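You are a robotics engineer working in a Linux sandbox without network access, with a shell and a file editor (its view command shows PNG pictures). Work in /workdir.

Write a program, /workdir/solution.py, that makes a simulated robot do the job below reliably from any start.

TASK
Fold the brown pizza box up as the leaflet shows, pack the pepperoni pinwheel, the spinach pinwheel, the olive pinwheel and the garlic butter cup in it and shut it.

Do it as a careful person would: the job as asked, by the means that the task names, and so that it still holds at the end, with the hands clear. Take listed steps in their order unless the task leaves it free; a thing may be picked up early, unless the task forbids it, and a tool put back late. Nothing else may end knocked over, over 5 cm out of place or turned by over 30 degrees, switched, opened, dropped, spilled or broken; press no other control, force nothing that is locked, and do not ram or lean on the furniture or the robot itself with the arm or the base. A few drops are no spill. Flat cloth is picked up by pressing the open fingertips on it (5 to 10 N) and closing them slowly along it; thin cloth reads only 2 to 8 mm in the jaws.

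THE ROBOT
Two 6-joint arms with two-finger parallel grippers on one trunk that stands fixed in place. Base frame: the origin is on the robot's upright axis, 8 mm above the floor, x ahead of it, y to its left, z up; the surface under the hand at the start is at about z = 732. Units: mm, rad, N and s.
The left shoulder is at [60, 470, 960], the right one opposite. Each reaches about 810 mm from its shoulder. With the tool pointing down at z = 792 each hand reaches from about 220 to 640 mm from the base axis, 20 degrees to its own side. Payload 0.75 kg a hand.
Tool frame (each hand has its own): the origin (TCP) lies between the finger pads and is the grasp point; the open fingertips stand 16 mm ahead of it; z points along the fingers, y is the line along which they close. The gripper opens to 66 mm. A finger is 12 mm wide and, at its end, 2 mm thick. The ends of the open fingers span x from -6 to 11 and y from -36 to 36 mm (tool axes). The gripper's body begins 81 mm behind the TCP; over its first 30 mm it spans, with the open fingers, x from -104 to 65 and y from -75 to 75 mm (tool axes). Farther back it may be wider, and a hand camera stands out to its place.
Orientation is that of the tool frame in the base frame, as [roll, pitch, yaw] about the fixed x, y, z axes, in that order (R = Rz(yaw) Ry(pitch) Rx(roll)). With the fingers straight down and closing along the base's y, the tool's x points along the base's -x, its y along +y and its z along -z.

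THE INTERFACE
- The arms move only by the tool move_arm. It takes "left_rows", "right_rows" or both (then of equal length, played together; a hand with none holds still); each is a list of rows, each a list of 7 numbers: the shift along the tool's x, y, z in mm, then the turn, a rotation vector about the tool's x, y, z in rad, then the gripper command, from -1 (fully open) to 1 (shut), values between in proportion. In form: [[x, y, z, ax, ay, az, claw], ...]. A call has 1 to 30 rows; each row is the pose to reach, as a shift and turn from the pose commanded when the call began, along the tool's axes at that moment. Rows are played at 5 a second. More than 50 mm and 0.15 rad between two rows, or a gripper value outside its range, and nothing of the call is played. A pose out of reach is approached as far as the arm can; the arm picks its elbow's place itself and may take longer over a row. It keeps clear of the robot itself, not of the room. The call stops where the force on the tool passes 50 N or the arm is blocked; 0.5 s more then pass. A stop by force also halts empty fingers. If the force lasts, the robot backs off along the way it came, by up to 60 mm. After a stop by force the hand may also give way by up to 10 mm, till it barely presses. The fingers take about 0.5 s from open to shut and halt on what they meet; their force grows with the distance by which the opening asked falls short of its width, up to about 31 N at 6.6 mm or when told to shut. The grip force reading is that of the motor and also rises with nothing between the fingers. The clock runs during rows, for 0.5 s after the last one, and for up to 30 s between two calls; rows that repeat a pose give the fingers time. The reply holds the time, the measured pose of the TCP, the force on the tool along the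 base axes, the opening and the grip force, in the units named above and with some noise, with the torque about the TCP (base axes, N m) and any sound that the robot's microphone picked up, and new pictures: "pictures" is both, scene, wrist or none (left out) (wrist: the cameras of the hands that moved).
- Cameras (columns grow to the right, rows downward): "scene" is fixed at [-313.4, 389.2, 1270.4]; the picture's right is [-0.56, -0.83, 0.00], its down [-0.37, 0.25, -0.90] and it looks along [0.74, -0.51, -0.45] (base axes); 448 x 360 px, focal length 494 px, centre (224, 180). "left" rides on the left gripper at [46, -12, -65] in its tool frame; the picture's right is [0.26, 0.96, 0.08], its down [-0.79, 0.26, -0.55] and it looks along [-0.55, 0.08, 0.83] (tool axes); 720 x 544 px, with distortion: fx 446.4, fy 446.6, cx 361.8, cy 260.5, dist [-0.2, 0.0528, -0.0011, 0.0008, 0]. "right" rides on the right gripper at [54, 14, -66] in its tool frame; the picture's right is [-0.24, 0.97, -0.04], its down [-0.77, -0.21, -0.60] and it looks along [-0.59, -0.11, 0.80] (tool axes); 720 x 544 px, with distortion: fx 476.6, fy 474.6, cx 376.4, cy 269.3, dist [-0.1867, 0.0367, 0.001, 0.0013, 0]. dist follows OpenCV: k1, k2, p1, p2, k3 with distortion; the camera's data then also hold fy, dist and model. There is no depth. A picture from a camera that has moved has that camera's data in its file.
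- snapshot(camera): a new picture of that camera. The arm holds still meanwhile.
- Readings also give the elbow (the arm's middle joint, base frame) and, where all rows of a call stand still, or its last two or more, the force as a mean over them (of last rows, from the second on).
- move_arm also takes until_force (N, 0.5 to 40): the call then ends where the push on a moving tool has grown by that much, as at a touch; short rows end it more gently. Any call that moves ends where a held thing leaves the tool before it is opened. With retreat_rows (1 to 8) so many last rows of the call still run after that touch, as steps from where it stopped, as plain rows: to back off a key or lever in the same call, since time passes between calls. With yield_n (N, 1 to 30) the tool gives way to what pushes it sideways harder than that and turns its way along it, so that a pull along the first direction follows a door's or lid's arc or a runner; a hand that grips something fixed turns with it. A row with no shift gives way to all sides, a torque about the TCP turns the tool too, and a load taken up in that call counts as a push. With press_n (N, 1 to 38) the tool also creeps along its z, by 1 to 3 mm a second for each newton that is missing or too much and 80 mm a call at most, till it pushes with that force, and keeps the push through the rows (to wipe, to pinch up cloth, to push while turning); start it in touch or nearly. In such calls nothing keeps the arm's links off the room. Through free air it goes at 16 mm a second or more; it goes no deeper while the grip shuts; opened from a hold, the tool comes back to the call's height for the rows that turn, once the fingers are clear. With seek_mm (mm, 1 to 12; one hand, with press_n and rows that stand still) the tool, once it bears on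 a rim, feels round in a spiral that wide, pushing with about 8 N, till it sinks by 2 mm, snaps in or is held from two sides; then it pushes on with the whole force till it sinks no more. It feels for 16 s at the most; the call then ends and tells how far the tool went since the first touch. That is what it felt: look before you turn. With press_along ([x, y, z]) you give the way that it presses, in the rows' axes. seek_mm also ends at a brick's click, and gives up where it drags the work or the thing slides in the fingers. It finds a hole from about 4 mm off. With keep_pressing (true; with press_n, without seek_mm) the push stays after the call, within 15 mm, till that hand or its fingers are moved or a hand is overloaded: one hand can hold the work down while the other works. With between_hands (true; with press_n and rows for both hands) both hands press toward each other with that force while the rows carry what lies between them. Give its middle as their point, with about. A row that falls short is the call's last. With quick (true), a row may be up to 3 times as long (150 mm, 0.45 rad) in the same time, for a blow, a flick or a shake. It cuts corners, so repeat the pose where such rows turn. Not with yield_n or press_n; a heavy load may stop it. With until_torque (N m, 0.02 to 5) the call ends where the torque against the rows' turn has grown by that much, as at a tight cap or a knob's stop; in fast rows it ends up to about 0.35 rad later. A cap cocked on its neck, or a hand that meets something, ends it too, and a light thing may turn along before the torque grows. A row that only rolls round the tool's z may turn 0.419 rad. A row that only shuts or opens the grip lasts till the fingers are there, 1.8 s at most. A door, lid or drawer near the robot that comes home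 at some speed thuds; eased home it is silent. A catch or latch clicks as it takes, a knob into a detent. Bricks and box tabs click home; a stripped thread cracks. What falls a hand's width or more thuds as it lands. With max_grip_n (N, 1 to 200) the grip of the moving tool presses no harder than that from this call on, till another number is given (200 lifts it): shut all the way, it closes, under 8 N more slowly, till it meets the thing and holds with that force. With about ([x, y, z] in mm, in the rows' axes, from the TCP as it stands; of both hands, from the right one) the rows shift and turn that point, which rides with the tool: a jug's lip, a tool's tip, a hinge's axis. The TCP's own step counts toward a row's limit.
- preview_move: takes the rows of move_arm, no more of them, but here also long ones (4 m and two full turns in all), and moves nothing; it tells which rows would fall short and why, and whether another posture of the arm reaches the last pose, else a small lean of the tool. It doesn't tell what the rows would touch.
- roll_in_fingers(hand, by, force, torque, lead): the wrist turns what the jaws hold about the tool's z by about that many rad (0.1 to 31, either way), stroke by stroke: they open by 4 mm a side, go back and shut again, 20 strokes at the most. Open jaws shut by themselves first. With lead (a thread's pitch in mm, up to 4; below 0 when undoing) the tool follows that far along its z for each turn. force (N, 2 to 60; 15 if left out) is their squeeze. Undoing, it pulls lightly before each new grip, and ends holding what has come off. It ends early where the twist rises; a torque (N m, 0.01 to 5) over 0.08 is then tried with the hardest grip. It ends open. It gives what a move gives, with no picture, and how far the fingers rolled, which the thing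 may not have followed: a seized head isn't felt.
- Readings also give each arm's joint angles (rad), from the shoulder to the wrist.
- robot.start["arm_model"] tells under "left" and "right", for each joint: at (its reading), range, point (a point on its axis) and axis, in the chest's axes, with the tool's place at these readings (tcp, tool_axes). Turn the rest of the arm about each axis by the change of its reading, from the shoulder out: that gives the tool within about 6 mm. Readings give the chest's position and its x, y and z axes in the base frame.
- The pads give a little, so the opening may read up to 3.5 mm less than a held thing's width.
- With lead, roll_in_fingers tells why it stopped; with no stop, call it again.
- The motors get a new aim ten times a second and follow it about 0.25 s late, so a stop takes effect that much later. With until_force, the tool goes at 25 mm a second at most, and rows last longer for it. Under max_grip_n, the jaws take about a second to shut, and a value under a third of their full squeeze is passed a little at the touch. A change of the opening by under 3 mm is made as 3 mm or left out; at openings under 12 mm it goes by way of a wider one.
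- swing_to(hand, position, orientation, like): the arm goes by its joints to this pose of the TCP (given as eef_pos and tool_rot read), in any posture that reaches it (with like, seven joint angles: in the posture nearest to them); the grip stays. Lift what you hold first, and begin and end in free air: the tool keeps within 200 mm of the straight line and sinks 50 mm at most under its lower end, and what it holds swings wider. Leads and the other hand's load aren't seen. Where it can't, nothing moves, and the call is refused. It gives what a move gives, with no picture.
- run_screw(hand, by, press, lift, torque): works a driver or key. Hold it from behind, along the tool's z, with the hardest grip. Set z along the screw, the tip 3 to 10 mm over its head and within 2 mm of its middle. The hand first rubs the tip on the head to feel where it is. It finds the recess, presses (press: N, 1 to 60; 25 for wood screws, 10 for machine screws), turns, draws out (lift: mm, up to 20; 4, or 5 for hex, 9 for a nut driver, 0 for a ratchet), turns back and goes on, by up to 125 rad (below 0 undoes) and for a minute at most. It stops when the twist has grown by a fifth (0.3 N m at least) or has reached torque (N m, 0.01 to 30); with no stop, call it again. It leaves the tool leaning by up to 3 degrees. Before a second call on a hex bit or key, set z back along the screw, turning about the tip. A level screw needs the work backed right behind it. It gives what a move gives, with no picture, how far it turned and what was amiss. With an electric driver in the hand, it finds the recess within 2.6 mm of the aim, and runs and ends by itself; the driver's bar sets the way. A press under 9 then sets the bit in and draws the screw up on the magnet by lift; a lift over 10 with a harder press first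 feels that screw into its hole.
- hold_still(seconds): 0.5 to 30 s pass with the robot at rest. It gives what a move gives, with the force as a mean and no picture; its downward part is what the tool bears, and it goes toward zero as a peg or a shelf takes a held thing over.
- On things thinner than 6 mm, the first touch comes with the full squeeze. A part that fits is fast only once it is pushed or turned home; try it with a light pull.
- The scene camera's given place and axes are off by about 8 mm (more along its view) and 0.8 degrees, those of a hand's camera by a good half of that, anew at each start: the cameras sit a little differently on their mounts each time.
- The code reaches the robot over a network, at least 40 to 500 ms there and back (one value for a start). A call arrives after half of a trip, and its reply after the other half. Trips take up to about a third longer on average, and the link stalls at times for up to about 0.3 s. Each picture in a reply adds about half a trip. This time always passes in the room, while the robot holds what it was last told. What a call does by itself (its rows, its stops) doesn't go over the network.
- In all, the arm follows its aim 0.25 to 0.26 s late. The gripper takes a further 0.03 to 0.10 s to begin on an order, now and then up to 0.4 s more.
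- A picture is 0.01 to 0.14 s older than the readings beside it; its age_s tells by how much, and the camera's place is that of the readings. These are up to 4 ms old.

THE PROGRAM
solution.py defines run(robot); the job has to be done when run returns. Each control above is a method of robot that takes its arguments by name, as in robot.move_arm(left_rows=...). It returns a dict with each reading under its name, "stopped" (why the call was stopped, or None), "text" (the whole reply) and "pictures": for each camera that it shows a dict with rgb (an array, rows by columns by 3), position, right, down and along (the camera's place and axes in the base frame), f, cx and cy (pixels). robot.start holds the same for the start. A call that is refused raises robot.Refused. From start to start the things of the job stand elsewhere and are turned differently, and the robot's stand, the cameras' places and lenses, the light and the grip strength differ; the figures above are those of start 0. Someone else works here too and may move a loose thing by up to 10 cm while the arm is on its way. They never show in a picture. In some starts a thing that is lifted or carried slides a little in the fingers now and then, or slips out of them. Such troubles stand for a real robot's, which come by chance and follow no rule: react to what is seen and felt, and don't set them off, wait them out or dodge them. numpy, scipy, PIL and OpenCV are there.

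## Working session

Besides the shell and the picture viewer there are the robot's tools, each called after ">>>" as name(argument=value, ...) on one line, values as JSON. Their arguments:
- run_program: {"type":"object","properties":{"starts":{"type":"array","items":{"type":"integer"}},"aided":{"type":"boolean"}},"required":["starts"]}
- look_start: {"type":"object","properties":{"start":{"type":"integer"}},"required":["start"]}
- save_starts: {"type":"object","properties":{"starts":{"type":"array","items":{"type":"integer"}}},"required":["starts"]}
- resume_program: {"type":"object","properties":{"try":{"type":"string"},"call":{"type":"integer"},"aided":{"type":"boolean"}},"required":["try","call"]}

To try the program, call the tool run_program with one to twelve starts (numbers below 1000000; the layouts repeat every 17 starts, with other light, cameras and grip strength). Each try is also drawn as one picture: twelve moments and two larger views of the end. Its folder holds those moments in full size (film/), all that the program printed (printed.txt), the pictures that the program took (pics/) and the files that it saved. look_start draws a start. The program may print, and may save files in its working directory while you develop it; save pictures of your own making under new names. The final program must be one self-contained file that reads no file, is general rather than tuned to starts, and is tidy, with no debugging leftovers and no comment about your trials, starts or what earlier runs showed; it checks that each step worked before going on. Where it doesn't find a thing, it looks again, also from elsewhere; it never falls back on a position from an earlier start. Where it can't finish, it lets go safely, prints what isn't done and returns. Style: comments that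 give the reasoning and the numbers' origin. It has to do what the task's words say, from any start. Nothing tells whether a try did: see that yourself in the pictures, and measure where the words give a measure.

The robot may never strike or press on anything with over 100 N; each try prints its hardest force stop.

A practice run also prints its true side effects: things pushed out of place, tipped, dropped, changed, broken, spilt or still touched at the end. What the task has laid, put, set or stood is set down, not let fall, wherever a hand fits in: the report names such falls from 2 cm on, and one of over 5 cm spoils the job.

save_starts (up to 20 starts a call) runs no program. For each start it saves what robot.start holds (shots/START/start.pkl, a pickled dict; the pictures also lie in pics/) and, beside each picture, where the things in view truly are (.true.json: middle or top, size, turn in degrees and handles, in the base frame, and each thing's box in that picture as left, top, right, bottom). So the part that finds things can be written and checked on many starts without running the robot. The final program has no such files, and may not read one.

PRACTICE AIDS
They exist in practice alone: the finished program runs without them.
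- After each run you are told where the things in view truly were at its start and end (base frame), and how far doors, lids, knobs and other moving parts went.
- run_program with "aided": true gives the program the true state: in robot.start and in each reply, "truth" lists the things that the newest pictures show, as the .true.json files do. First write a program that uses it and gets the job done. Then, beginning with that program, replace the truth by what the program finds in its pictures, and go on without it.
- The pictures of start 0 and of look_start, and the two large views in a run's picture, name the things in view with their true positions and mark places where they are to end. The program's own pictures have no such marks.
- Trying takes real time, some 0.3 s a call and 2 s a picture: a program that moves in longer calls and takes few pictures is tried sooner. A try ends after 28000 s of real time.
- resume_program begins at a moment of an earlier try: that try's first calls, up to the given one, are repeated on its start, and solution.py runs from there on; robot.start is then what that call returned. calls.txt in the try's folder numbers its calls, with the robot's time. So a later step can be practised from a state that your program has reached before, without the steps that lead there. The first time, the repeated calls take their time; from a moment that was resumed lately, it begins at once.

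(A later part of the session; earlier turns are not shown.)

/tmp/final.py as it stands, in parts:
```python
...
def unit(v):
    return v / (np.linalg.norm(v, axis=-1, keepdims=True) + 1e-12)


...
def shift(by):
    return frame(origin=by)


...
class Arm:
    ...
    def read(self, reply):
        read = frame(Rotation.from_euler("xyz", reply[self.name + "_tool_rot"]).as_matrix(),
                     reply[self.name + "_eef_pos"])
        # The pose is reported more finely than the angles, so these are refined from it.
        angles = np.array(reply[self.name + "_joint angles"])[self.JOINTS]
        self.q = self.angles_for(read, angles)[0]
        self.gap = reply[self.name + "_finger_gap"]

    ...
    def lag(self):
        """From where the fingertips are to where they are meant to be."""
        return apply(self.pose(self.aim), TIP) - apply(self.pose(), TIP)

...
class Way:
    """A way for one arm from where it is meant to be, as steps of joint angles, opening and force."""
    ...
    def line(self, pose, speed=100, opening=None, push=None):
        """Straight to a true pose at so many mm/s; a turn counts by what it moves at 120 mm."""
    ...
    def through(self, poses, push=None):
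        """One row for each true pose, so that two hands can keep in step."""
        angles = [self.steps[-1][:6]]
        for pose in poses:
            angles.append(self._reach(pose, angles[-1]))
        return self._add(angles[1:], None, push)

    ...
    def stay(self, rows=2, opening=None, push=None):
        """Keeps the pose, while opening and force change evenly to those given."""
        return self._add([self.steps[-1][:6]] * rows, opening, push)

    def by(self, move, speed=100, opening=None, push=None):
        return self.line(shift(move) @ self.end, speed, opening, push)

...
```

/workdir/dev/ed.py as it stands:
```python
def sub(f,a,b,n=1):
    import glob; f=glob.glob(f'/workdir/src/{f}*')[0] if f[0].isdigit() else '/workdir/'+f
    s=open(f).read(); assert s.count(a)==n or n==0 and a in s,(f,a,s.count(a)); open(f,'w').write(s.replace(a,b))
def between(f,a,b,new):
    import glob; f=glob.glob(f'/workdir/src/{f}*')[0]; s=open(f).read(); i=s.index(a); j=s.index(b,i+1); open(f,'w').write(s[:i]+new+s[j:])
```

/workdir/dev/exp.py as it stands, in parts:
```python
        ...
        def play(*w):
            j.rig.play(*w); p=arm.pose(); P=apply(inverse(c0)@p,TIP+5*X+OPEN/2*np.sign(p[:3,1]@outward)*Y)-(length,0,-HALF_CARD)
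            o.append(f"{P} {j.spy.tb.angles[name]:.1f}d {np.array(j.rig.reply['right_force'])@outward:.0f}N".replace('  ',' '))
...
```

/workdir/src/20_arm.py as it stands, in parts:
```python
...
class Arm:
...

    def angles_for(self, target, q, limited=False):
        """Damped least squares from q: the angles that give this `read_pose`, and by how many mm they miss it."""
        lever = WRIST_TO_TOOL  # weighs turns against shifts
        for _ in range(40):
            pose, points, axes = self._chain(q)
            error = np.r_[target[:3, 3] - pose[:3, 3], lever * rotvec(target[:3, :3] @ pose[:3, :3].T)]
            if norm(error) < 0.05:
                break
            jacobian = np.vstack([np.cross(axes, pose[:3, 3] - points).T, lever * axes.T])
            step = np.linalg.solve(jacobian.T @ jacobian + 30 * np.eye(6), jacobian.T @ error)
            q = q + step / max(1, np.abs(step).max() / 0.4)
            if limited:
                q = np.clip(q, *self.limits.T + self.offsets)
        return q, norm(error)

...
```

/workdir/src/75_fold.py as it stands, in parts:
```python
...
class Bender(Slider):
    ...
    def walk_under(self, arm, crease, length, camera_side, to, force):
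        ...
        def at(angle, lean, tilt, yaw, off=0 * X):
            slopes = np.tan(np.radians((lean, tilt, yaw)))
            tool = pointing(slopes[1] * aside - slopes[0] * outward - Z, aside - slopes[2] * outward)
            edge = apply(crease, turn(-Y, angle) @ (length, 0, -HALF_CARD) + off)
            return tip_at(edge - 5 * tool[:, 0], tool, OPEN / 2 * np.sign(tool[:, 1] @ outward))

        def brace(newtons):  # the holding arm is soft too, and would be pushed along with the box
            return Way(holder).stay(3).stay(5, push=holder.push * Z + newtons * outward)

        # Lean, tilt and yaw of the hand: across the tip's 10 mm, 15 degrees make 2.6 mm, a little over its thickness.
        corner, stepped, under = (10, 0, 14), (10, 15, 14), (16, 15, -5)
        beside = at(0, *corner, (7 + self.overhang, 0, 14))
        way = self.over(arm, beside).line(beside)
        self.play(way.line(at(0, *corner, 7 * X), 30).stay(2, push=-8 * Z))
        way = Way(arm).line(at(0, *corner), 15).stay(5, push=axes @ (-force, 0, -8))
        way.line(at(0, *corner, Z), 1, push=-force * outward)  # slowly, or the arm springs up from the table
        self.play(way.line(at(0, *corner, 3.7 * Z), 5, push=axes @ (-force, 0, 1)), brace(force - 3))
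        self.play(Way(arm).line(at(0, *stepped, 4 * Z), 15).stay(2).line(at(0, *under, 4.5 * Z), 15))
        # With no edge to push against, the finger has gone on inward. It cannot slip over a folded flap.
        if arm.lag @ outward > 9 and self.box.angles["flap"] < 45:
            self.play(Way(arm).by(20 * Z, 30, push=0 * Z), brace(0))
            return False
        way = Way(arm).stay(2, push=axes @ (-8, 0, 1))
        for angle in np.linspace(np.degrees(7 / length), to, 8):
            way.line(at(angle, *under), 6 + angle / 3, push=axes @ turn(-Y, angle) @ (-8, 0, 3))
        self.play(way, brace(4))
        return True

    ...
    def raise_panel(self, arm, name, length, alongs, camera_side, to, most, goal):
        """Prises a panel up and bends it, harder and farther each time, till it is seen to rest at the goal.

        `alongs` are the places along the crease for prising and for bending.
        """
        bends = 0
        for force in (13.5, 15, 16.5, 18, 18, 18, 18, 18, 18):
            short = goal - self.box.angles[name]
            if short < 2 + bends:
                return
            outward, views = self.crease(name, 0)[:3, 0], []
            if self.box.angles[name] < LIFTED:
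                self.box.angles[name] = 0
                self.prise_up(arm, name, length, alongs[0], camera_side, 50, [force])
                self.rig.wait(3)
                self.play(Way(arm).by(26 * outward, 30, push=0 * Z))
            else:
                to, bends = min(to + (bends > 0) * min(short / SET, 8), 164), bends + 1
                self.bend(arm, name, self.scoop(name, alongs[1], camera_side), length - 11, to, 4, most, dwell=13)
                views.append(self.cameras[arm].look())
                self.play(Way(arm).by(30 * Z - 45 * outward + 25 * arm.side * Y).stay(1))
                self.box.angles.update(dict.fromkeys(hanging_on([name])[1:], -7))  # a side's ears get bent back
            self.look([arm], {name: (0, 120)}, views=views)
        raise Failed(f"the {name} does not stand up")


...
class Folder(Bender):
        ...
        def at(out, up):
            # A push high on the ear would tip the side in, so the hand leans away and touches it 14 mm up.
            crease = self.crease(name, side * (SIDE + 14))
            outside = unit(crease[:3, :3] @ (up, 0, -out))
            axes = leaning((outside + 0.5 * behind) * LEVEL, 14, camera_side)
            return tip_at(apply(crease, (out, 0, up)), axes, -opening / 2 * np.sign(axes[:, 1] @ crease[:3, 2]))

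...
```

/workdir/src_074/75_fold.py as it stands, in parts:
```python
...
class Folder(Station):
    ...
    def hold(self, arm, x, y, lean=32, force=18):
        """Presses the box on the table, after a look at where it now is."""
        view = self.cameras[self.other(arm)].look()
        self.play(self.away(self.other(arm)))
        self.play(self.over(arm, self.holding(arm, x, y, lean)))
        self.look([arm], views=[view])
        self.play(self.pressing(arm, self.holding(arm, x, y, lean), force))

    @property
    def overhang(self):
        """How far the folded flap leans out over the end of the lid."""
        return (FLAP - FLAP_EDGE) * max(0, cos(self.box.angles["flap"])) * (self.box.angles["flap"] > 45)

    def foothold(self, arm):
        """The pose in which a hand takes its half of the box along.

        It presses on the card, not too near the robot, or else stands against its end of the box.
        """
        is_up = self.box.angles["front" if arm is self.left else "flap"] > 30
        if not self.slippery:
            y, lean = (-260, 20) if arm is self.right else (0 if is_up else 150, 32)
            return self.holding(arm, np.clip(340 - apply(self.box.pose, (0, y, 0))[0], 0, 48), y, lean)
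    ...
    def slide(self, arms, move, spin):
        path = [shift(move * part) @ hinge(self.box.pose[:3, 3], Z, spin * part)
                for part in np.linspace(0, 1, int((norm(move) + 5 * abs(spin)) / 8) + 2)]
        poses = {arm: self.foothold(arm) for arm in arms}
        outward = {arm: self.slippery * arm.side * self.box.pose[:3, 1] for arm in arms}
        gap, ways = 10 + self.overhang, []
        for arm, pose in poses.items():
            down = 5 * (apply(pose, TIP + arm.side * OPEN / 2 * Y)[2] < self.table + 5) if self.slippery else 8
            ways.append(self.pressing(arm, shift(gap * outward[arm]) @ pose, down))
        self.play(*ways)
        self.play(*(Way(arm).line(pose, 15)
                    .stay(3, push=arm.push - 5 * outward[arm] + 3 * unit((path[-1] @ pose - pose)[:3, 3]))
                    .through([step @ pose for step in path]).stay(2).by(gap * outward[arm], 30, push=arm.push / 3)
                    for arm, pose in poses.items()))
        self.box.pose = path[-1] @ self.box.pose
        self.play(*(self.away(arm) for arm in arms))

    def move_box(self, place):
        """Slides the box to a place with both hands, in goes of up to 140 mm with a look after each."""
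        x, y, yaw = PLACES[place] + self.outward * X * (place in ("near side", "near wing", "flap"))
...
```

```bash
cd /workdir && for r in runs/069_start125 runs/074_start137 runs/069_start134; do echo $r; grep -E "P slide:|STEP" $r/printed.txt | grep -v "\[ *-\?[0-9]*\. *3[0-9][0-9]\. *1[56]" | cut -c1-200 | sed 's/  */ /g' | head -24; done
```

```text
runs/069_start125
STEP begin call 0
STEP clear call 31
STEP centre call 83
[89 194s] P slide:1060 l[ 15. 150. 2.] d[-1.2 0.5 -1.9] F[-2. 4. 11.] g65.5/0.1 r[ 35. -261. 0.] d[-1.6 -0.7 -2.9] F[ 1. -0. 5.] g65.9/0.1 | 312 -146 750 yaw -4 
[90 200s] P slide:1061 l[ 26. 290. 2.] d[-1.9 1.6 -1.9] F[ 6. -3. -4.] g65.9/0.0 r[ 71. -119. 0.] d[-3.1 0.1 -2.8] F[-2. -1. 2.] g65.9/0.1 | 315 -127 751 yaw -3 
[102 237s] P slide:1060 l[ 15. 181. 1.] d[-0.4 2.1 -2.2] F[ 1. -2. 8.] g65.9/0.0 r[ 12. -349. -0.] d[-2.5 -0.5 -3.1] F[0. 0. 2.] g65.9/0.0 | 315 -127 751 yaw -3 
[104 245s] P slide:1061 l[ 28. 317. 2.] d[-0.3 0.2 -1.4] F[ 6. -5. -3.] g65.9/0.1 r[ 57. -210. 3.] d[-0.2 -0.1 -0.1] F[ 5. 2. -3.] g65.9/0.0 | 342 11 751 yaw 1 
[115 278s] P slide:1060 l[ 14. 181. 1.] d[-0.5 1.7 -2.1] F[-1. 1. 6.] g65.9/0.1 r[ 13. -349. -1.] d[-1.9 -1. -3.6] F[ 0. -0. 2.] g65.9/0.1 | 342 11 751 yaw 1 
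[116 284s] P slide:1061 l[ 32. 269. 2.] d[-0.1 -0.4 -1.1] F[ 6. -3. -4.] g65.9/0.1 r[ 48. -257. 2.] d[-1. 1.2 -0.6] F[ 5. 3. -4.] g65.9/0.1 | 363 103 751 yaw 3 
[117 289s] P slide:1066 l[ -2. 223. 164.] d[ 0.1 -0.3 0. ] F[-1. 0. -4.] g65.9/0.0 r[ -40. -436. 165.] d[ 0.6 -0.5 1. ] F[ 5. 3. -0.] g65.9/0.1 | 362 103 751 yaw 3 
STEP fside call 153
STEP nside call 188
[194 478s] P slide:1060 l[ 14. 181. 1.] d[-0.9 1.7 -2.5] F[ 2. -1. 6.] g65.9/1.0 r[ 13. -350. -0.] d[-1.5 -1.6 -3.1] F[-1. -0. 6.] g65.9/0.0 | 362 103 751 yaw 3 fS=85 fFE=-7 fBE?-7
[196 487s] P slide:1061 l[104. 80. 1.] d[-1.5 0.4 -2.3] F[ 8. -4. -3.] g65.9/0.0 r[ -19. -433. 3.] d[-0.7 -0.4 -0. ] F[ 4. 2. -3.] g65.9/0.2 | 417 14 751 yaw -11 fS=85 fFE=-7 fBE?-7
[197 492s] P slide:1066 l[-123. 289. 163.] d[ 0.9 -0.1 0.2] F[ 7. -3. 1.] g65.9/0.0 r[ -6. -360. 163.] d[ 0.1 -0.3 0.2] F[ 0. -0. -5.] g65.9/0.1 | 417 14 751 yaw -11 fS?85 fFE=-7 fBE?-7
STEP fears call 237
[243 594s] P slide:1060 l[ 13. 181. 0.] d[-1.6 1.6 -2.9] F[ 2. -2. 8.] g65.9/0.1 r[ 13. -350. 0.] d[-1.6 -1.8 -3. ] F[1. 1. 4.] g65.9/0.0 | 417 14 750 yaw -11 fS=85 fFE=-7 fBE=-7 nS=86 nFE=-9
[244 600s] P slide:1061 l[-34. 215. 0.] d[-1.1 0.1 -2.6] F[ 6. -3. -3.] g65.9/0.0 r[ 39. -307. 2.] d[-0.4 -0.3 -1. ] F[ 6. 2. -4.] g65.9/0.0 | 400 55 751 yaw -3 fS=85 fFE=-7 fBE=-7 nS=86 nFE=
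[245 605s] P slide:1066 l[-64. 267. 163.] d[ 0.8 -0.1 0.1] F[ 5. -4. -0.] g65.9/0.0 r[ -38. -392. 164.] d[-0.5 0.2 0.8] F[ 6. 2. -1.] g65.9/0.0 | 400 55 751 yaw -3 fS?85 fFE=-7 fBE?-7 nS=86 nFE=
STEP bears call 282
[288 695s] P slide:1060 l[ 13. 180. 0.] d[-1.5 1.1 -2.7] F[ 2. -1. 9.] g65.5/0.1 r[ 14. -350. 0.] d[-1.2 -2. -3. ] F[2. 0. 5.] g65.9/0.0 | 400 55 750 yaw -3 fS=79 fFE=80 fBE?-7 nS=80 nFE=81 
[289 702s] P slide:1061 l[-17. 71. 2.] d[-0.8 1. -1.3] F[ 6. -6. -3.] g65.5/0.1 r[ 39. -455. 2.] d[-0.5 -0.1 -1.3] F[ 6. 1. -4.] g65.9/0.0 | 382 -56 751 yaw 3 fS=79 fFE=80 fBE?-7 nS=80 nFE=
STEP front call 327
[332 797s] P slide:1060 l[ 14. 181. 0.] d[-0.5 1.4 -2.6] F[ 1. -1. 7.] g65.1/0.1 r[ 12. -349. -1.] d[-2.8 -1. -3.5] F[ 1. -0. 8.] g64.4/0.0 | 381 -56 751 yaw 3 fS=78 fFE=80 fBE?93 nS=78 nFE=
runs/074_start137
STEP begin call 0
STEP clear call 31
STEP centre call 98
[104 256s] P slide:1075 l[ -3. 150. -1.] d[-3.4 0.4 -4.7] F[-2. 4. 9.] g65.7/0.1 r[ -1. -260. 1.] d[-1.3 -0.4 -2. ] F[ 4. -1. 6.] g65.9/0.5 | 345 -270 752 yaw -1 
[105 262s] P slide:1076 l[ -1. 292. -0.] d[-1.3 2.3 -4.4] F[ 3. -5. -4.] g65.7/0.0 r[ 10. -122. 1.] d[-1.7 -1.4 -2.6] F[-6. -4. 8.] g65.1/0.0 | 346 -251 752 yaw -1 
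[107 271s] P slide:1081 l[ -2. 459. 158.] d[-0.4 1.2 1.3] F[ 6. -2. -1.] g65.7/0.1 r[ -6. -203. 157.] d[-0.2 -0.8 0. ] F[-0. -1. -4.] g65.7/0.0 | 346 -251 752 yaw -1 
[115 296s] P slide:1075 r[ 14. -348. 1.] d[-1.1 -0. -2.1] F[ 0. -1. 6.] g65.5/0.1 | 346 -251 752 yaw -1 
[116 300s] P slide:1076 r[ 12. -278. 2.] d[-1.7 0.1 -1.1] F[-5. 2. 1.] g65.7/0.0 | 345 -175 752 yaw -1 
[117 306s] P slide:1081 r[ 4. -151. 157.] d[ 0.5 -0.9 0. ] F[-0. -0. -4.] g65.7/0.1 | 345 -175 752 yaw -1 
[127 337s] P slide:1075 l[ 14. 183. -3.] d[-0.8 3.3 -6.1] F[ 1. -1. 7.] g65.7/0.1 r[ 13. -349. 0.] d[-2. -0.8 -2.6] F[ 1. -0. 4.] g65.7/0.2 | 345 -175 752 yaw -1 
[129 345s] P slide:1076 l[ 17. 320. 1.] d[-0.5 0.9 -1.5] F[ 5. -5. -3.] g65.7/0.1 r[ 34. -208. 2.] d[-2.1 0.1 -1.5] F[ 5. 2. -4.] g65.7/0.0 | 353 -33 752 yaw 1 
[140 379s] P slide:1075 l[ 14. 182. -2.] d[-1.3 3.1 -5.1] F[ 1. -2. 2.] g65.7/0.0 r[ 13. -350. 0.] d[-2.2 -1.4 -2.6] F[ 2. -0. 4.] g65.7/0.0 | 353 -33 752 yaw 1 
[142 386s] P slide:1076 l[ 27. 318. 2.] d[ 0.2 0.1 -0.9] F[ 5. -4. -5.] g65.7/0.0 r[ 43. -210. 2.] d[ 0. 0. -1.] F[ 5. 4. -3.] g65.7/0.0 | 367 108 752 yaw 3 
[143 392s] P slide:1081 l[ -2. 223. 157.] d[ 0.5 1. -0.5] F[ 0. -0. -4.] g65.7/0.1 r[ -41. -436. 158.] d[ 0.1 -0. 0.5] F[ 6. 4. -0.] g65.7/0.1 | 367 108 752 yaw 3 
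STEP fside call 180
STEP nside call 221
[227 618s] P slide:1075 l[ 13. 181. -0.] d[-2.3 1.8 -3.3] F[ 2. -2. 3.] g65.7/0.0 r[ 15. -349. 3.] d[ 0.3 -1.2 -0.3] F[-2. -1. 8.] g65.7/0.1 | 367 109 752 yaw 3 fS=84
[229 626s] P slide:1076 l[103. 80. 2.] d[-0.3 0.3 -1.5] F[ 6. -3. -4.] g65.7/0.1 r[ -18. -432. 3.] d[-1.2 1.1 -0. ] F[ 5. 3. -3.] g65.7/0.1 | 419 22 752 yaw -11 fS=84
[230 632s] P slide:1081 l[-121. 289. 162.] d[ 2.4 -0.5 1.2] F[ 5. -3. -1.] g65.7/0.1 r[ -4. -360. 163.] d[0.4 0.1 1.7] F[ 2. 0. -2.] g65.7/0.1 | 419 22 752 yaw -11 fS?84
STEP fears call 269
[275 737s] P slide:1075 l[ 13. 181. -1.] d[-2.3 1.2 -4.2] F[0. 0. 5.] g65.5/0.1 r[ 14. -350. 3.] d[-0.7 -1.3 -0.3] F[-0. -2. 9.] g65.7/0.1 | 419 22 751 yaw -11 fS=84 nS=85 nFE=-7 nBE?-6
[276 742s] P slide:1076 l[-34. 214. 1.] d[-1.7 -0.1 -2. ] F[ 6. -3. -3.] g65.7/0.0 r[ 36. -308. 3.] d[-0.3 1.2 0.2] F[ 5. 4. -2.] g65.5/0.0 | 400 59 752 yaw -3 fS=84 nS=85 nFE=-7 nBE?-6
[277 748s] P slide:1081 l[-62. 265. 162.] d[ 1. -0.2 0.8] F[ 5. -3. -2.] g65.7/0.1 r[ -30. -394. 161.] d[-0.3 0.1 0.4] F[ 6. 3. -1.] g65.7/0.0 | 400 59 752 yaw -3 fS?84 nS=85 nFE=-7 nBE=-6
STEP bears call 318
runs/069_start134
STEP begin call 0
STEP clear call 31
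```

```bash
cd /workdir && grep -h EXP runs/077*/printed.txt | sed 's/  */ /g' | cut -c1-170; cat dev/t_prise.py; python3 dev/t_prise.py '075*' | head -70
```

```text
EXP 7 6.5 0 1 0 | [ 5.7 -0.8 -4.2] 0.0d 4N | [-0.8 -1.5 3.3] 9.4d 9N | [-10.9 6.2 1.8] 0.0d -7N
EXP 10 6.5 0 1 0 | [ 5.5 -1.9 -4.1] 0.0d -3N | [-0.7 -1.3 3.5] 9.8d 14N | [-14.2 8. 1.5] 0.0d -6N
EXP 13.5 6.5 0 1 0 | [ 6. -0.1 -4.1] 0.0d -1N | [-2.8 -1.4 2.1] 7.4d 17N | [-18.5 11.3 1.5] -0.0d -5N
EXP 7 6.5 -7 1 0 | [ 4.3 -1. -4.3] 0.0d -5N | [-1. -0.7 2.7] 9.1d 10N | [-10.2 6. 1.7] 0.0d -3N
EXP 10 6.5 -7 1 0 | [ 4.8 0.3 -4.5] 0.0d 4N | [-1.1 -1.4 2.8] 9.2d 16N | [-0. -1.1 1.5] 6.9d 6N
EXP 13.5 6.5 -7 1 0 | [ 4.5 -0.7 -4.5] 0.0d 1N | [-3. -2.3 2.1] 8.1d 15N | [-2.3 -2.1 0.5] 5.9d 7N
EXP 5 6.5 -7 1 0 | [ 4. -0.5 -4.3] 0.0d -4N | [-8.5 4.9 2.8] 0.7d 5N | [-8.4 3.7 2.1] 0.0d -6N
EXP 7 3.5 0 1 0 | [ 5.5 -1.2 -3.8] 0.0d -1N | [-0.8 -2.3 0.3] 5.1d 11N | [-8.6 5.9 1.4] -0.0d -6N
EXP 10 3.5 0 1 0 | [ 4.7 -2.7 -4.1] 0.0d -3N | [-0.8 -2.3 0.4] 5.3d 14N | [ 0.2 -2. -0.2] 4.7d 6N
EXP 13.5 3.5 0 1 0 | [ 6.4 -1.6 -4.2] 0.0d 3N | [-2. -2.8 0.1] 4.8d 17N | [-1.1 -2.2 -1. ] 3.4d 9N
EXP 7 3.5 -7 1 0 | [ 4.6 -0.5 -4.4] 0.0d -1N | [-0.6 -1. 0.9] 6.3d 12N | [ 0.6 -0.7 0.9] 6.0d 3N
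EXP 10 3.5 -7 1 0 | [ 4.2 -0.7 -4.5] 0.0d -0N | [-1.3 -1.7 -0.1] 4.9d 15N | [-0.4 -1.1 -0.9] 4.2d 5N
EXP 13.5 3.5 -7 1 0 | [ 5. -1.2 -4.3] 0.0d -3N | [-2. -1.4 0.9] 6.2d 21N | [-1.8 -1.4 -1.2] 3.6d 8N
EXP 5 3.5 -7 1 0 | [ 5. -0.1 -4.5] 0.0d 1N | [-0.3 -0.6 0.3] 5.5d 10N | [-5.7 3.9 1.4] 0.0d -6N
EXP 18 3.5 0 1 0 | [ 4.9 -1.4 -4. ] 0.0d 2N | [-5.4 -3. -1.8] 1.8d 19N | [-4.9 -1.1 -1.2] 2.8d 11N
EXP 18 3.5 -7 1 0 | [ 5.5 -0.8 -4.2] 0.0d -0N | [-6.8 -2.9 -2.3] 1.3d 18N | [-6.6 -0. -1.2] 2.8d 12N
import glob,re,sys
for d in sorted(sum((glob.glob('/workdir/runs/'+a) for a in sys.argv[1:]),[])):
    L=open(d+'/printed.txt').read().split('\n'); o=[]; step=''; n=0; prev=''
    P=[l for l in L if l.startswith('STEP') or ' P ' in l]
    for i,l in enumerate(P):
        if l.startswith('STEP'): step=l.split()[1]; n=0
        if 'P prise_up' in l and i+3<len(P) and 'walk_under' in P[i+3]:
            k=dict(fside='fS',nside='nS',fwing='fW',nwing='nW',flap='flap').get(step)
            if not k: continue
            dz=[float(re.search(r'd\[(.*?)\]',P[i+j])[1].split()[2]) for j in (1,2,3)]
            a=[int((re.findall(' '+k+r'[=?](-?\d+)',P[i+j]) or [0])[0]) for j in (2,3)]
            n+=1
            if n<3: o.append(f'{k if n==1 else ""} {dz[0]:.1f}/{dz[1]-dz[0]+3.7:.1f}>{a[0]},{a[1]}'+('X' if a[1]<2 else ''))
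            else: o[-1]+='X' if a[1]<2 else '.'
    print(d[-12:].replace('_start','_'),'|'.join(o))
075_136 fS -2.4/5.7>6,7|nS -0.9/2.2>3,4|fW -1.4/4.7>6,4|nW -0.6/2.2>3,5|flap -1.1/4.1>6,7
075_137 fS -3.6/7.3>8,8|nS -2.4/2.4>3,3
075_138 fS -1.8/6.0>6,4|nS -1.1/2.8>3,4|fW 0.7/3.7>5,3|nW -0.1/2.8>4,4| -0.0/1.4>2,4........|flap 0.6/2.1>4,6
075_139 fS -3.0/6.3>6,7|nS -2.1/3.0>3,4|fW 1.2/3.1>3,4|nW -0.1/1.3>1,3|flap 1.0/0.9>2,4
075_140 fS -0.5/5.1>5,0X| -0.4/6.4>7,4|nS -1.4/3.7>4,5|fW -4.1/7.2>8,0X| -4.0/5.3>5,0XXXXXXXXXXXXXXXXXXXXXXXXXX
075_142 fS -3.2/7.3>7,7|nS -1.8/2.0>1,4|fW -2.7/7.0>9,8|nW -1.2/1.4>2,5|flap -2.0/1.0>3,8
075_144 fS -2.8/6.6>6,5|nS -2.6/3.4>4,4|fW -1.2/3.6>3,4|nW -1.0/1.3>2,4|flap -0.9/1.8>3,6
075_164 fS -0.8/5.7>6,5|nS -0.8/2.4>2,3
```

```bash
cd /workdir && rm -rf src_075 && cp -r src src_075 && python3 - <<'E'
exec(open('/workdir/dev/ed.py').read())
sub('72','''        self.play(*ways)
        self.play(*(Way(arm).line(pose, 15)
                    .stay(3, push=arm.push - 5 * outward[arm] + 3 * unit((path[-1] @ pose - pose)[:3, 3]))
                    .through([step @ pose for step in path]).stay(2).by(gap * outward[arm], 30, push=arm.push / 3)
                    for arm, pose in poses.items()))
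''','''        self.play(*ways)
        if self.slippery:
            # A tip that rubs the table wedges on its way out from the shoulder, so they take the ends up a little.
            self.play(*(Way(arm).line(shift(arm.felt_height) @ pose, 15).stay(3, push=arm.push - 6 * outward[arm])
                        .by(2.5 * Z, 2, push=-6 * outward[arm]) for arm, pose in poses.items()))
            poses = {arm: arm.pose(arm.aim) for arm in arms}
        self.play(*(Way(arm).stay(3, push=arm.push + 3 * unit((path[-1] @ pose - pose)[:3, 3]))
                    .through([step @ pose for step in path]).stay(2).by(gap * outward[arm], 30, push=arm.push / 3)
                    for arm, pose in poses.items()))
''')
sub('20','''    def angles_for(self, target, q, limited=False):''','''    @property
    def felt_height(self):
        """From where the table was expected to where a fingertip meets it; the cameras err by up to 5 mm."""
        return np.clip(-self.lag[2], -5, 5) * Z

    def angles_for(self, target, q, limited=False):''')
sub('75','(10, 0, 14), (10, 15, 14)','(10, -7, 14), (10, 15, 14)')
sub('75','''        way = Way(arm).line(at(0, *corner), 15).stay(5, push=axes @ (-force, 0, -8))
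''','''        crease = shift(arm.felt_height) @ crease
        way = Way(arm).line(at(0, *corner), 15).stay(5, push=axes @ (-force, 0, -8))
''')
sub('75','''        way = Way(arm).stay(2, push=axes @ (-8, 0, 1))
''','''        crease = shift(-np.clip(arm.lag @ outward, 0, 6) * outward) @ crease  # the box may have crept away
        way = Way(arm).stay(2, push=axes @ (-8, 0, 1))
''')
E
grep -n "way = Way(arm).stay(2, push=axes @ (-8, 0, 1))" -A5 src/75_fold.py; ./lg 075_138 'STEP nwing' 'DONE nwing' 170 | grep -v "^ #" | head -42
```

```text
67:        way = Way(arm).stay(2, push=axes @ (-8, 0, 1))
68-        for angle in np.linspace(np.degrees(7 / length), to, 8):
69-            way.line(at(angle, *under), 6 + angle / 3, push=axes @ turn(-Y, angle) @ (-8, 0, 3))
70-        self.play(way, brace(4))
71-        return True
72-
STEP nwing call 575
[577 1709s] P move_box:1171 l[15 66 99] d[-0 0.4 0.5] F[1 -1 4] g65.7/0.1 | 378 123 733 yaw -6 front=90 top=94 flap=1 fS=90 fBE=90 fW=93 nS=90 nBE=92
[578 1714s] P move_box:1171 r[16 -337 100] d[0.8 1.5 1.1] F[1 1 2] g66.0/0.0
[580] L move_box:1172 n87 1.00 e[-0.6 -0.8 0.5] inner:90/86 nBE:99/92
[581 1719s] P slide:1148 l[15 76 12] d[-0.2 0.5 -0.6] F[-0 -0 2] g65.7/0.1 r[16 -349 3] d[0.7 -0.4 -0.2] F[-1 1 9] g65.8/0.1 | inner=86
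[582 1726s] P slide:1149 l[0 123 14] d[0.8 -1.4 0.9] F[5 -3 -4] g65.7/0.0 r[101 -287 3] d[-0.1 -0.2 0.3] F[6 4 -3] g66.0/0.1 | 383 170 733 yaw 9
[583 1731s] P slide:1154 l[-6 160 181] d[-0.1 0.2 0.9] F[4 -2 -2] g65.7/0.1 r[-116 -492 182] d[0.2 -0.6 1.8] F[5 2 -1] g66.0/0.0
[587] L move_box:1175 n580 0.96 e[0.8 -1.2 -0.1] inner:90/86 nBE:99/92
[590 1750s] P hold:1117 r[-115 -493 180] d[-0.4 -1.2 -0.4] F[-5 -2 -1] g66.0/0.0 | fFE=90
[591 1754s] P hold:1118 l[16 -191 74] d[0.9 0.8 0] F[-4 6 2] g65.7/0.1
[592] L hold:1119 n375 0.93 e[1.9 0.7 -0.4] nBE:99/92
[593 1758s] P hold:1120 l[16 -191 1] d[0.7 0.9 -3] F[-0 -2 26] g65.7/0.0
[595 1769s] P prise_up:1208 r[-95 -261 73] d[0.6 0.6 -0.4] F[0 2 2] g66.0/0.1
[596] L prise_up:1209 n47 0.98 e[2 -1.8 -0.4] nBE:99/92
[597 1773s] P walk_under:1237 r[-104 -277 4] d[0.7 -2.5 -0.1] F[-0 -2 16] g65.9/0.0 | 383 170 734 yaw 9
[598 1778s] P walk_under:1240 r[-95 -279 7] d[3.2 -4 -1] F[-12 -6 -5] g66.0/0.4 l[15 -189 1] d[0.2 0.8 -2.8] F[5 7 21] g66.0/1.5 | 381 169 734 yaw 10 nW=4
[599 1784s] P walk_under:1241 r[-92 -270 10] d[4.2 -5.5 -2] F[-6 0 -5] g66.0/0.3 | 380 169 734 yaw 11
[600 1789s] P walk_under:1249 r[-75 -269 42] d[6.9 -4.8 1.8] F[-2 -1 -4] g66.0/0.1 l[15 -189 1] d[0.4 0.5 -2.9] F[5 0 23] g66.0/1.2 | 379 169 733 yaw 11
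[602 1794s] P raise_panel:1304 r[-107 -264 41] d[1.4 -0.1 1.6] F[4 5 -3] g66.0/0.1
[603] L raise_panel:1311 n47 0.99 e[1.5 -1.3 -0.2] nBE:99/92 nW:-2/0
[604 1798s] P prise_up:1208 r[-95 -263 74] d[1 -0.7 0] F[-4 -6 2] g66.0/0.1
[605] L prise_up:1209 n46 0.99 e[1.9 -1.6 -0.3] nBE:99/92
[606 1802s] P walk_under:1237 r[-103 -276 4] d[1.9 -1.6 -0] F[1 -0 15] g65.5/0.2
[607 1806s] P walk_under:1240 r[-94 -280 5] d[3.5 -4.8 -2.3] F[-14 -8 -6] g66.0/0.0 l[12 -190 1] d[-0 -0.3 -2.4] F[7 8 23] g66.0/1.1 | 376 167 733 yaw 13 nW=2
[608 1813s] P walk_under:1241 r[-92 -270 9] d[4.1 -6.2 -2.5] F[-10 -2 -6] g66.0/0.2 | 375 167 733 yaw 13 nW=4
[609 1818s] P walk_under:1249 r[-74 -269 41] d[7.8 -4.8 1.2] F[-2 -2 -3] g66.0/0.1 l[12 -190 1] d[0.3 -0.6 -2.3] F[4 1 20] g66.0/1.2 | 374 166 733 yaw 14 nW=3
[611 1824s] P raise_panel:1304 r[-107 -264 41] d[1.6 -0.3 1.5] F[4 5 -3] g66.0/0.0
[612] L raise_panel:1311 n47 0.97 e[0.9 -1.5 -0.2] nBE:99/92 nW:0/3
[613 1827s] P prise_up:1208 r[-95 -263 74] d[1 -0.9 0] F[-4 -6 0] g66.0/0.0
[614] L prise_up:1209 n46 0.95 e[0.2 -1.5 -0.1] nBE:99/92
[615 1831s] P walk_under:1237 r[-103 -277 4] d[1.9 -2 0.1] F[1 -2 13] g65.7/0.1
[616 1835s] P walk_under:1240 r[-92 -281 7] d[5.6 -5.8 -0.4] F[-13 -7 -4] g66.0/0.1 l[9 -190 1] d[-1.1 -1.2 -2.6] F[13 3 21] g66.0/1.9 | 369 164 733 yaw 16 nW=8
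[617 1842s] P walk_under:1241 r[-88 -271 12] d[8 -6.5 0.4] F[-8 -3 -4] g66.0/0.2 | nW=11
[618 1846s] P walk_under:1249 r[-75 -269 41] d[7.6 -5.3 0.7] F[-2 -1 -4] g66.0/0.0 l[9 -190 1] d[-1.4 -1.1 -2.7] F[-1 3 22] g66.0/1.2 | nW=4
[620 1852s] P raise_panel:1304 r[-105 -264 42] d[2.8 -0.1 2] F[4 5 -3] g66.0/0.0
[621] L raise_panel:1311 n47 0.97 e[1 -1.6 -0.1] nBE:99/92 nW:2/4
[622 1856s] P prise_up:1208 r[-95 -262 73] d[0.4 -0.1 -0.5] F[-3 -6 -0] g66.0/0.0
[623] L prise_up:1209 n46 0.91 e[0.1 -1.9 0] nBE:99/92 nW:0/4
[624 1860s] P walk_under:1237 r[-104 -277 4] d[0.8 -2.6 0.3] F[-1 -1 19] g66.0/0.1
[625 1864s] P walk_under:1240 r[-91 -282 8] d[6.9 -7.4 0.5] F[-14 -10 -5] g66.0/0.2 l[4 -190 1] d[-3.7 -1.9 -2.8] F[10 7 24] g66.0/1.2 | 363 161 733 yaw 19 nW=10
[626 1871s] P walk_under:1241 r[-88 -271 13] d[8.2 -7.2 1.1] F[-8 -5 -5] g66.0/0.2 | nW=12
[627 1875s] P walk_under:1249 r[-75 -269 41] d[7.5 -4.9 1.1] F[-1 -1 -5] g66.0/0.0 l[4 -190 1] d[-3.9 -2 -2.7] F[2 1 22] g66.0/1.4 | 362 161 733 yaw 19 nW=4
```

```bash
cd /workdir && python3 - <<'E'
exec(open('/workdir/dev/ed.py').read())
sub('75','for force in (13.5, 15, 16.5, 18, 18, 18, 18, 18, 18):','for force in (11.5, 13, 14.5) * 3:')
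E
for s in 164 136 142; do ./lg 075_$s 'STEP front' 'DONE front' 200 | grep -E "walk_under|raise_front|front_stands|DONE" | sed -E 's/ l?r\[.*\|/ |/; s/ [fn](S|FE|BE)[=?]-?[0-9]+//g'; done; grep -n "def finger_hull" -A14 src/30_cam.py; cat win
```

```text
[456 1120s] P walk_under:1237 l[10 181 3] d[-3.2 2.6 -0.7] F[-4 2 13] g65.5/0.1
[457 1124s] P walk_under:1240 l[9 172 4] d[-3.7 0.7 -3.3] F[-2 15 -5] g65.9/1.3 r[0 -21 2] d[-1 -0.1 -1.8] F[-5 -16 27] g65.9/0.2
[458 1130s] P walk_under:1241 l[-1 172 9] d[-3 1.7 -3.1] F[5 10 -4] g65.9/1.0 | top=1 inner=1
[459 1135s] P walk_under:1249 l[-0 161 46] d[-2.5 -3.4 3] F[-4 10 -2] g65.9/1.3 | 401 -11 732 yaw 1 front=7 top=17 inner=15
[460 1142s] P raise_front:1375 l[-1 71 64] d[-1 -1.5 3.3] F[-5 7 2] g65.9/1.6 | front=15 top=127 inner=8
[462 1153s] P raise_front:1377 l[-2 210 99] d[-1.7 -0.9 -0.9] F[6 -2 -4] g65.5/0.2 | 401 -10 732 yaw 1 front=2 top=74
[463 1155s] P front_stands:1354 l[-2 211 99] d[-2.2 -0.2 -1] F[5 -3 -4] g65.5/0.1
[464 1155s] L FAIL front_stands:1355<raise_front:1378
[466 1158s] L FAIL look:1050<front_stands:1355
[468 1162s] L FAIL look:1050<front_stands:1355
[470 1169s] L FAIL look:1050<front_stands:1355
 File "solution.py", line 1378, in raise_front
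 if not self.front_stands():
 File "solution.py", line 1355, in front_stands
[386 1068s] P walk_under:1237 l[11 181 2] d[-1.8 2.2 -2.1] F[-0 -0 12] g66.0/0.1
[387 1072s] P walk_under:1240 l[10 174 4] d[-3.2 2.5 -3.5] F[-1 17 -6] g66.0/0.5 | 399 -5 733 yaw -0 front=1
[388 1079s] P walk_under:1241 l[2 172 11] d[-0.1 2 -0.8] F[8 11 -3] g66.0/0.5 | 401 -7 733 yaw -0 top=2 inner=2
[389 1084s] P walk_under:1249 l[2 161 48] d[0.3 -3.2 4.8] F[-1 8 -3] g66.0/0.1 | front=12 top=13 inner=12
[390 1091s] P raise_front:1375 l[1 73 60] d[0.8 0.6 0.1] F[-1 7 0] g66.0/0.2 | 401 -7 733 yaw 0 front=88 top=1 inner=1
[392 1103s] P raise_front:1377 l[0 211 101] d[0.5 -0.3 0.3] F[5 -2 -3] g66.0/0.1 | front=50
[393 1105s] P front_stands:1354 l[0 211 101] d[0.5 0.3 0.5] F[6 -3 -3] g66.0/0.0
[394] L front_stands:1355 n98 0.91 e[-1 1 0.2] front:51/50
[396 1108s] DONE front
[435 1083s] P walk_under:1237 l[12 181 1] d[-1.1 2 -2.5] F[1 -2 12] g65.6/0.0 | 398 -18 750 yaw -0
[436 1087s] P walk_under:1240 l[9 172 5] d[-3.7 0.1 -2.8] F[-2 16 -4] g66.0/0.5 | 398 -17 750 yaw -0 front=2
[437 1094s] P walk_under:1241 l[-0 171 10] d[-2.3 0.7 -1.8] F[7 10 -4] g66.0/0.2 | 398 -18 750 yaw -0 front=1 top=2 inner=2
[438 1099s] P walk_under:1249 l[0 161 46] d[-2 -3.1 2.7] F[-2 9 -3] g66.0/0.1 | front=11 top=13 inner=12
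[439 1105s] P raise_front:1375 l[1 73 59] d[1.2 0.8 -1.1] F[-2 8 -1] g66.0/0.1 | front=87 top=1 inner=1
[441 1116s] P raise_front:1377 l[0 211 101] d[0.1 -0.4 0.6] F[6 -3 -4] g66.0/0.0 | 398 -17 750 yaw -0 front=50
[442 1118s] P front_stands:1354 l[-0 211 101] d[-0.3 0.1 0.5] F[6 -3 -4] g66.0/0.0
[443] L front_stands:1355 n119 0.72 e[-3.7 3.9 -1.2] front:51/50
[445 1120s] DONE front
89:def finger_hull(side, gap, step=10):
90-    """The four corners of a finger's cross-section, every so many mm from its tip (tool frame)."""
91-    return np.array([(x, side * (gap / 2 + y), TIP[2] - back) for back in range(0, 61, step)
92-                     for x in (-2 - 0.34 * back - 0.5 * max(0, back - 40), 8 + 0.22 * back)
93-                     for y in (0.09 * back, 2 + 0.41 * back)])
94-
95-
96-class HandCamera:
97-    """A hand's camera and how it sits on the tool."""
98-
99-    def __init__(self, rig, arm):
100-        self.rig, self.arm = rig, arm
101-        self.reported_mount = inverse(arm.read_pose(arm.q)) @ reported_pose(rig.reply["pictures"][arm.name])
102-        self.mount = self.reported_mount
103-
#!/usr/bin/env python3
"""./win : for each step, the worst reach / bench / leaflet margins (mm) over move_box's tolerance, and the best place"""
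import sys
src=open('/workdir/mock').read(); exec(src[:src.index('for st in STEPS:')])
REC=[]; _line=Way.line
def line(w,pose,*a,**k):
    fs=[f.function for f in inspect.stack(0)[1:7]]
    if 'move_box' not in fs and 'view_from' not in fs and not('away' in fs and pose[2,3]>905): REC.append((w.arm,inverse(j.box.pose)@pose,next(f for f in fs if f not in('over','by','pressing','<genexpr>'))))
    return _line(w,pose,*a,**k)
Way.line=line
def mp(*ways,**k):
    for w in ways: st=w.steps[-1]; a=w.arm; a.q=a.aim=st[:6]; a.opening=st[6]; a.gap=max(8,st[6]); a.push=st[7:]
    j.rig.reply=dict(j.rig.reply,clock=j.rig.reply['clock']+99); j.rig.clicked|=(k.get('max_grip_n')==9)
j.play=j.rig.play=mp
a=j.left; J=a._chain(vec(.7,.4,.3,0,1,0))[1]; R=norm(J[4]-J[1]); W=apply(inverse(a.read_pose(vec(.7,.4,.3,0,1,0))),J[4]); C=np.vstack(cloud(66))[::3]
def margins(rec,x,y,yaw,tol=(8,11,3)):
    m=[(999,'')]*3
    for sx,sy,sw,z in itertools.product((-1,1),(-1,1),(-1,1),(731,752)):
        B=frame(turn(Z,yaw+sw*tol[2]),(x+sx*tol[0],y+sy*tol[1],z))
        for arm in j.arms:
            r=[q for q in rec if q[0] is arm]
            if not r: continue
            P=B@np.array([q[1] for q in r]); A=apply_all(P,C)
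            v=(R-norm(apply_all(P,W[None])[:,0]-arm.points[1]),np.maximum(A[...,0]-175,A[...,2]-850).min(1),np.maximum((530+2*j.outward+.72*(A[...,2]-z)-A[...,0])*.8,A[...,1]).min(1))
            m=[min(o,(int(u.min()),arm.name[0]+':'+r[u.argmin()][2])) for o,u in zip(m,v)]
    return m
for st in STEPS:
    REC.clear(); S[st][1](); p=j.box.pose; pl=(*p[:2,3].round(),round(np.degrees(rotvec(p[:3,:3])[2])))
    if not REC or st=='centre': continue
    rec=REC[:]; best=(0,0,*pl) if "-b" not in sys.argv else max(((min(m[0] for m in margins(rec,pl[0]+dx,pl[1]+dy,pl[2]+dw))-abs(dw)/3-abs(dy)/15-abs(dx)/10,-abs(dy),pl[0]+dx,pl[1]+dy,pl[2]+dw) for dx in range(-15,16,5) for dy in range(-30,31,10) for dw in(-5,0,5)))
    print(st,*pl,margins(rec,*pl),'best',*best[2:],[m[0] for m in margins(rec,*best[2:])],flush=True)
    o=[]
    for sx,sy,sw in itertools.product((-1,1),repeat=3):
        B=frame(turn(Z,pl[2]+sw*3),(pl[0]+sx*8,pl[1]+sy*11,740)); Q={}
        for arm,P,f in rec:
            q,m=arm.solve(B@P,Q.get(arm))
            if m>1: q,m=arm.solve(B@P)
            Q[arm]=q; g=np.minimum(q-arm.limits[:,0],arm.limits[:,1]-q); g[2]=9; o.append((round(float(g.min()),2),int(g.argmin()),arm.name[0]+':'+f,sx,sy,sw))
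    print('    joint',min(o))
```

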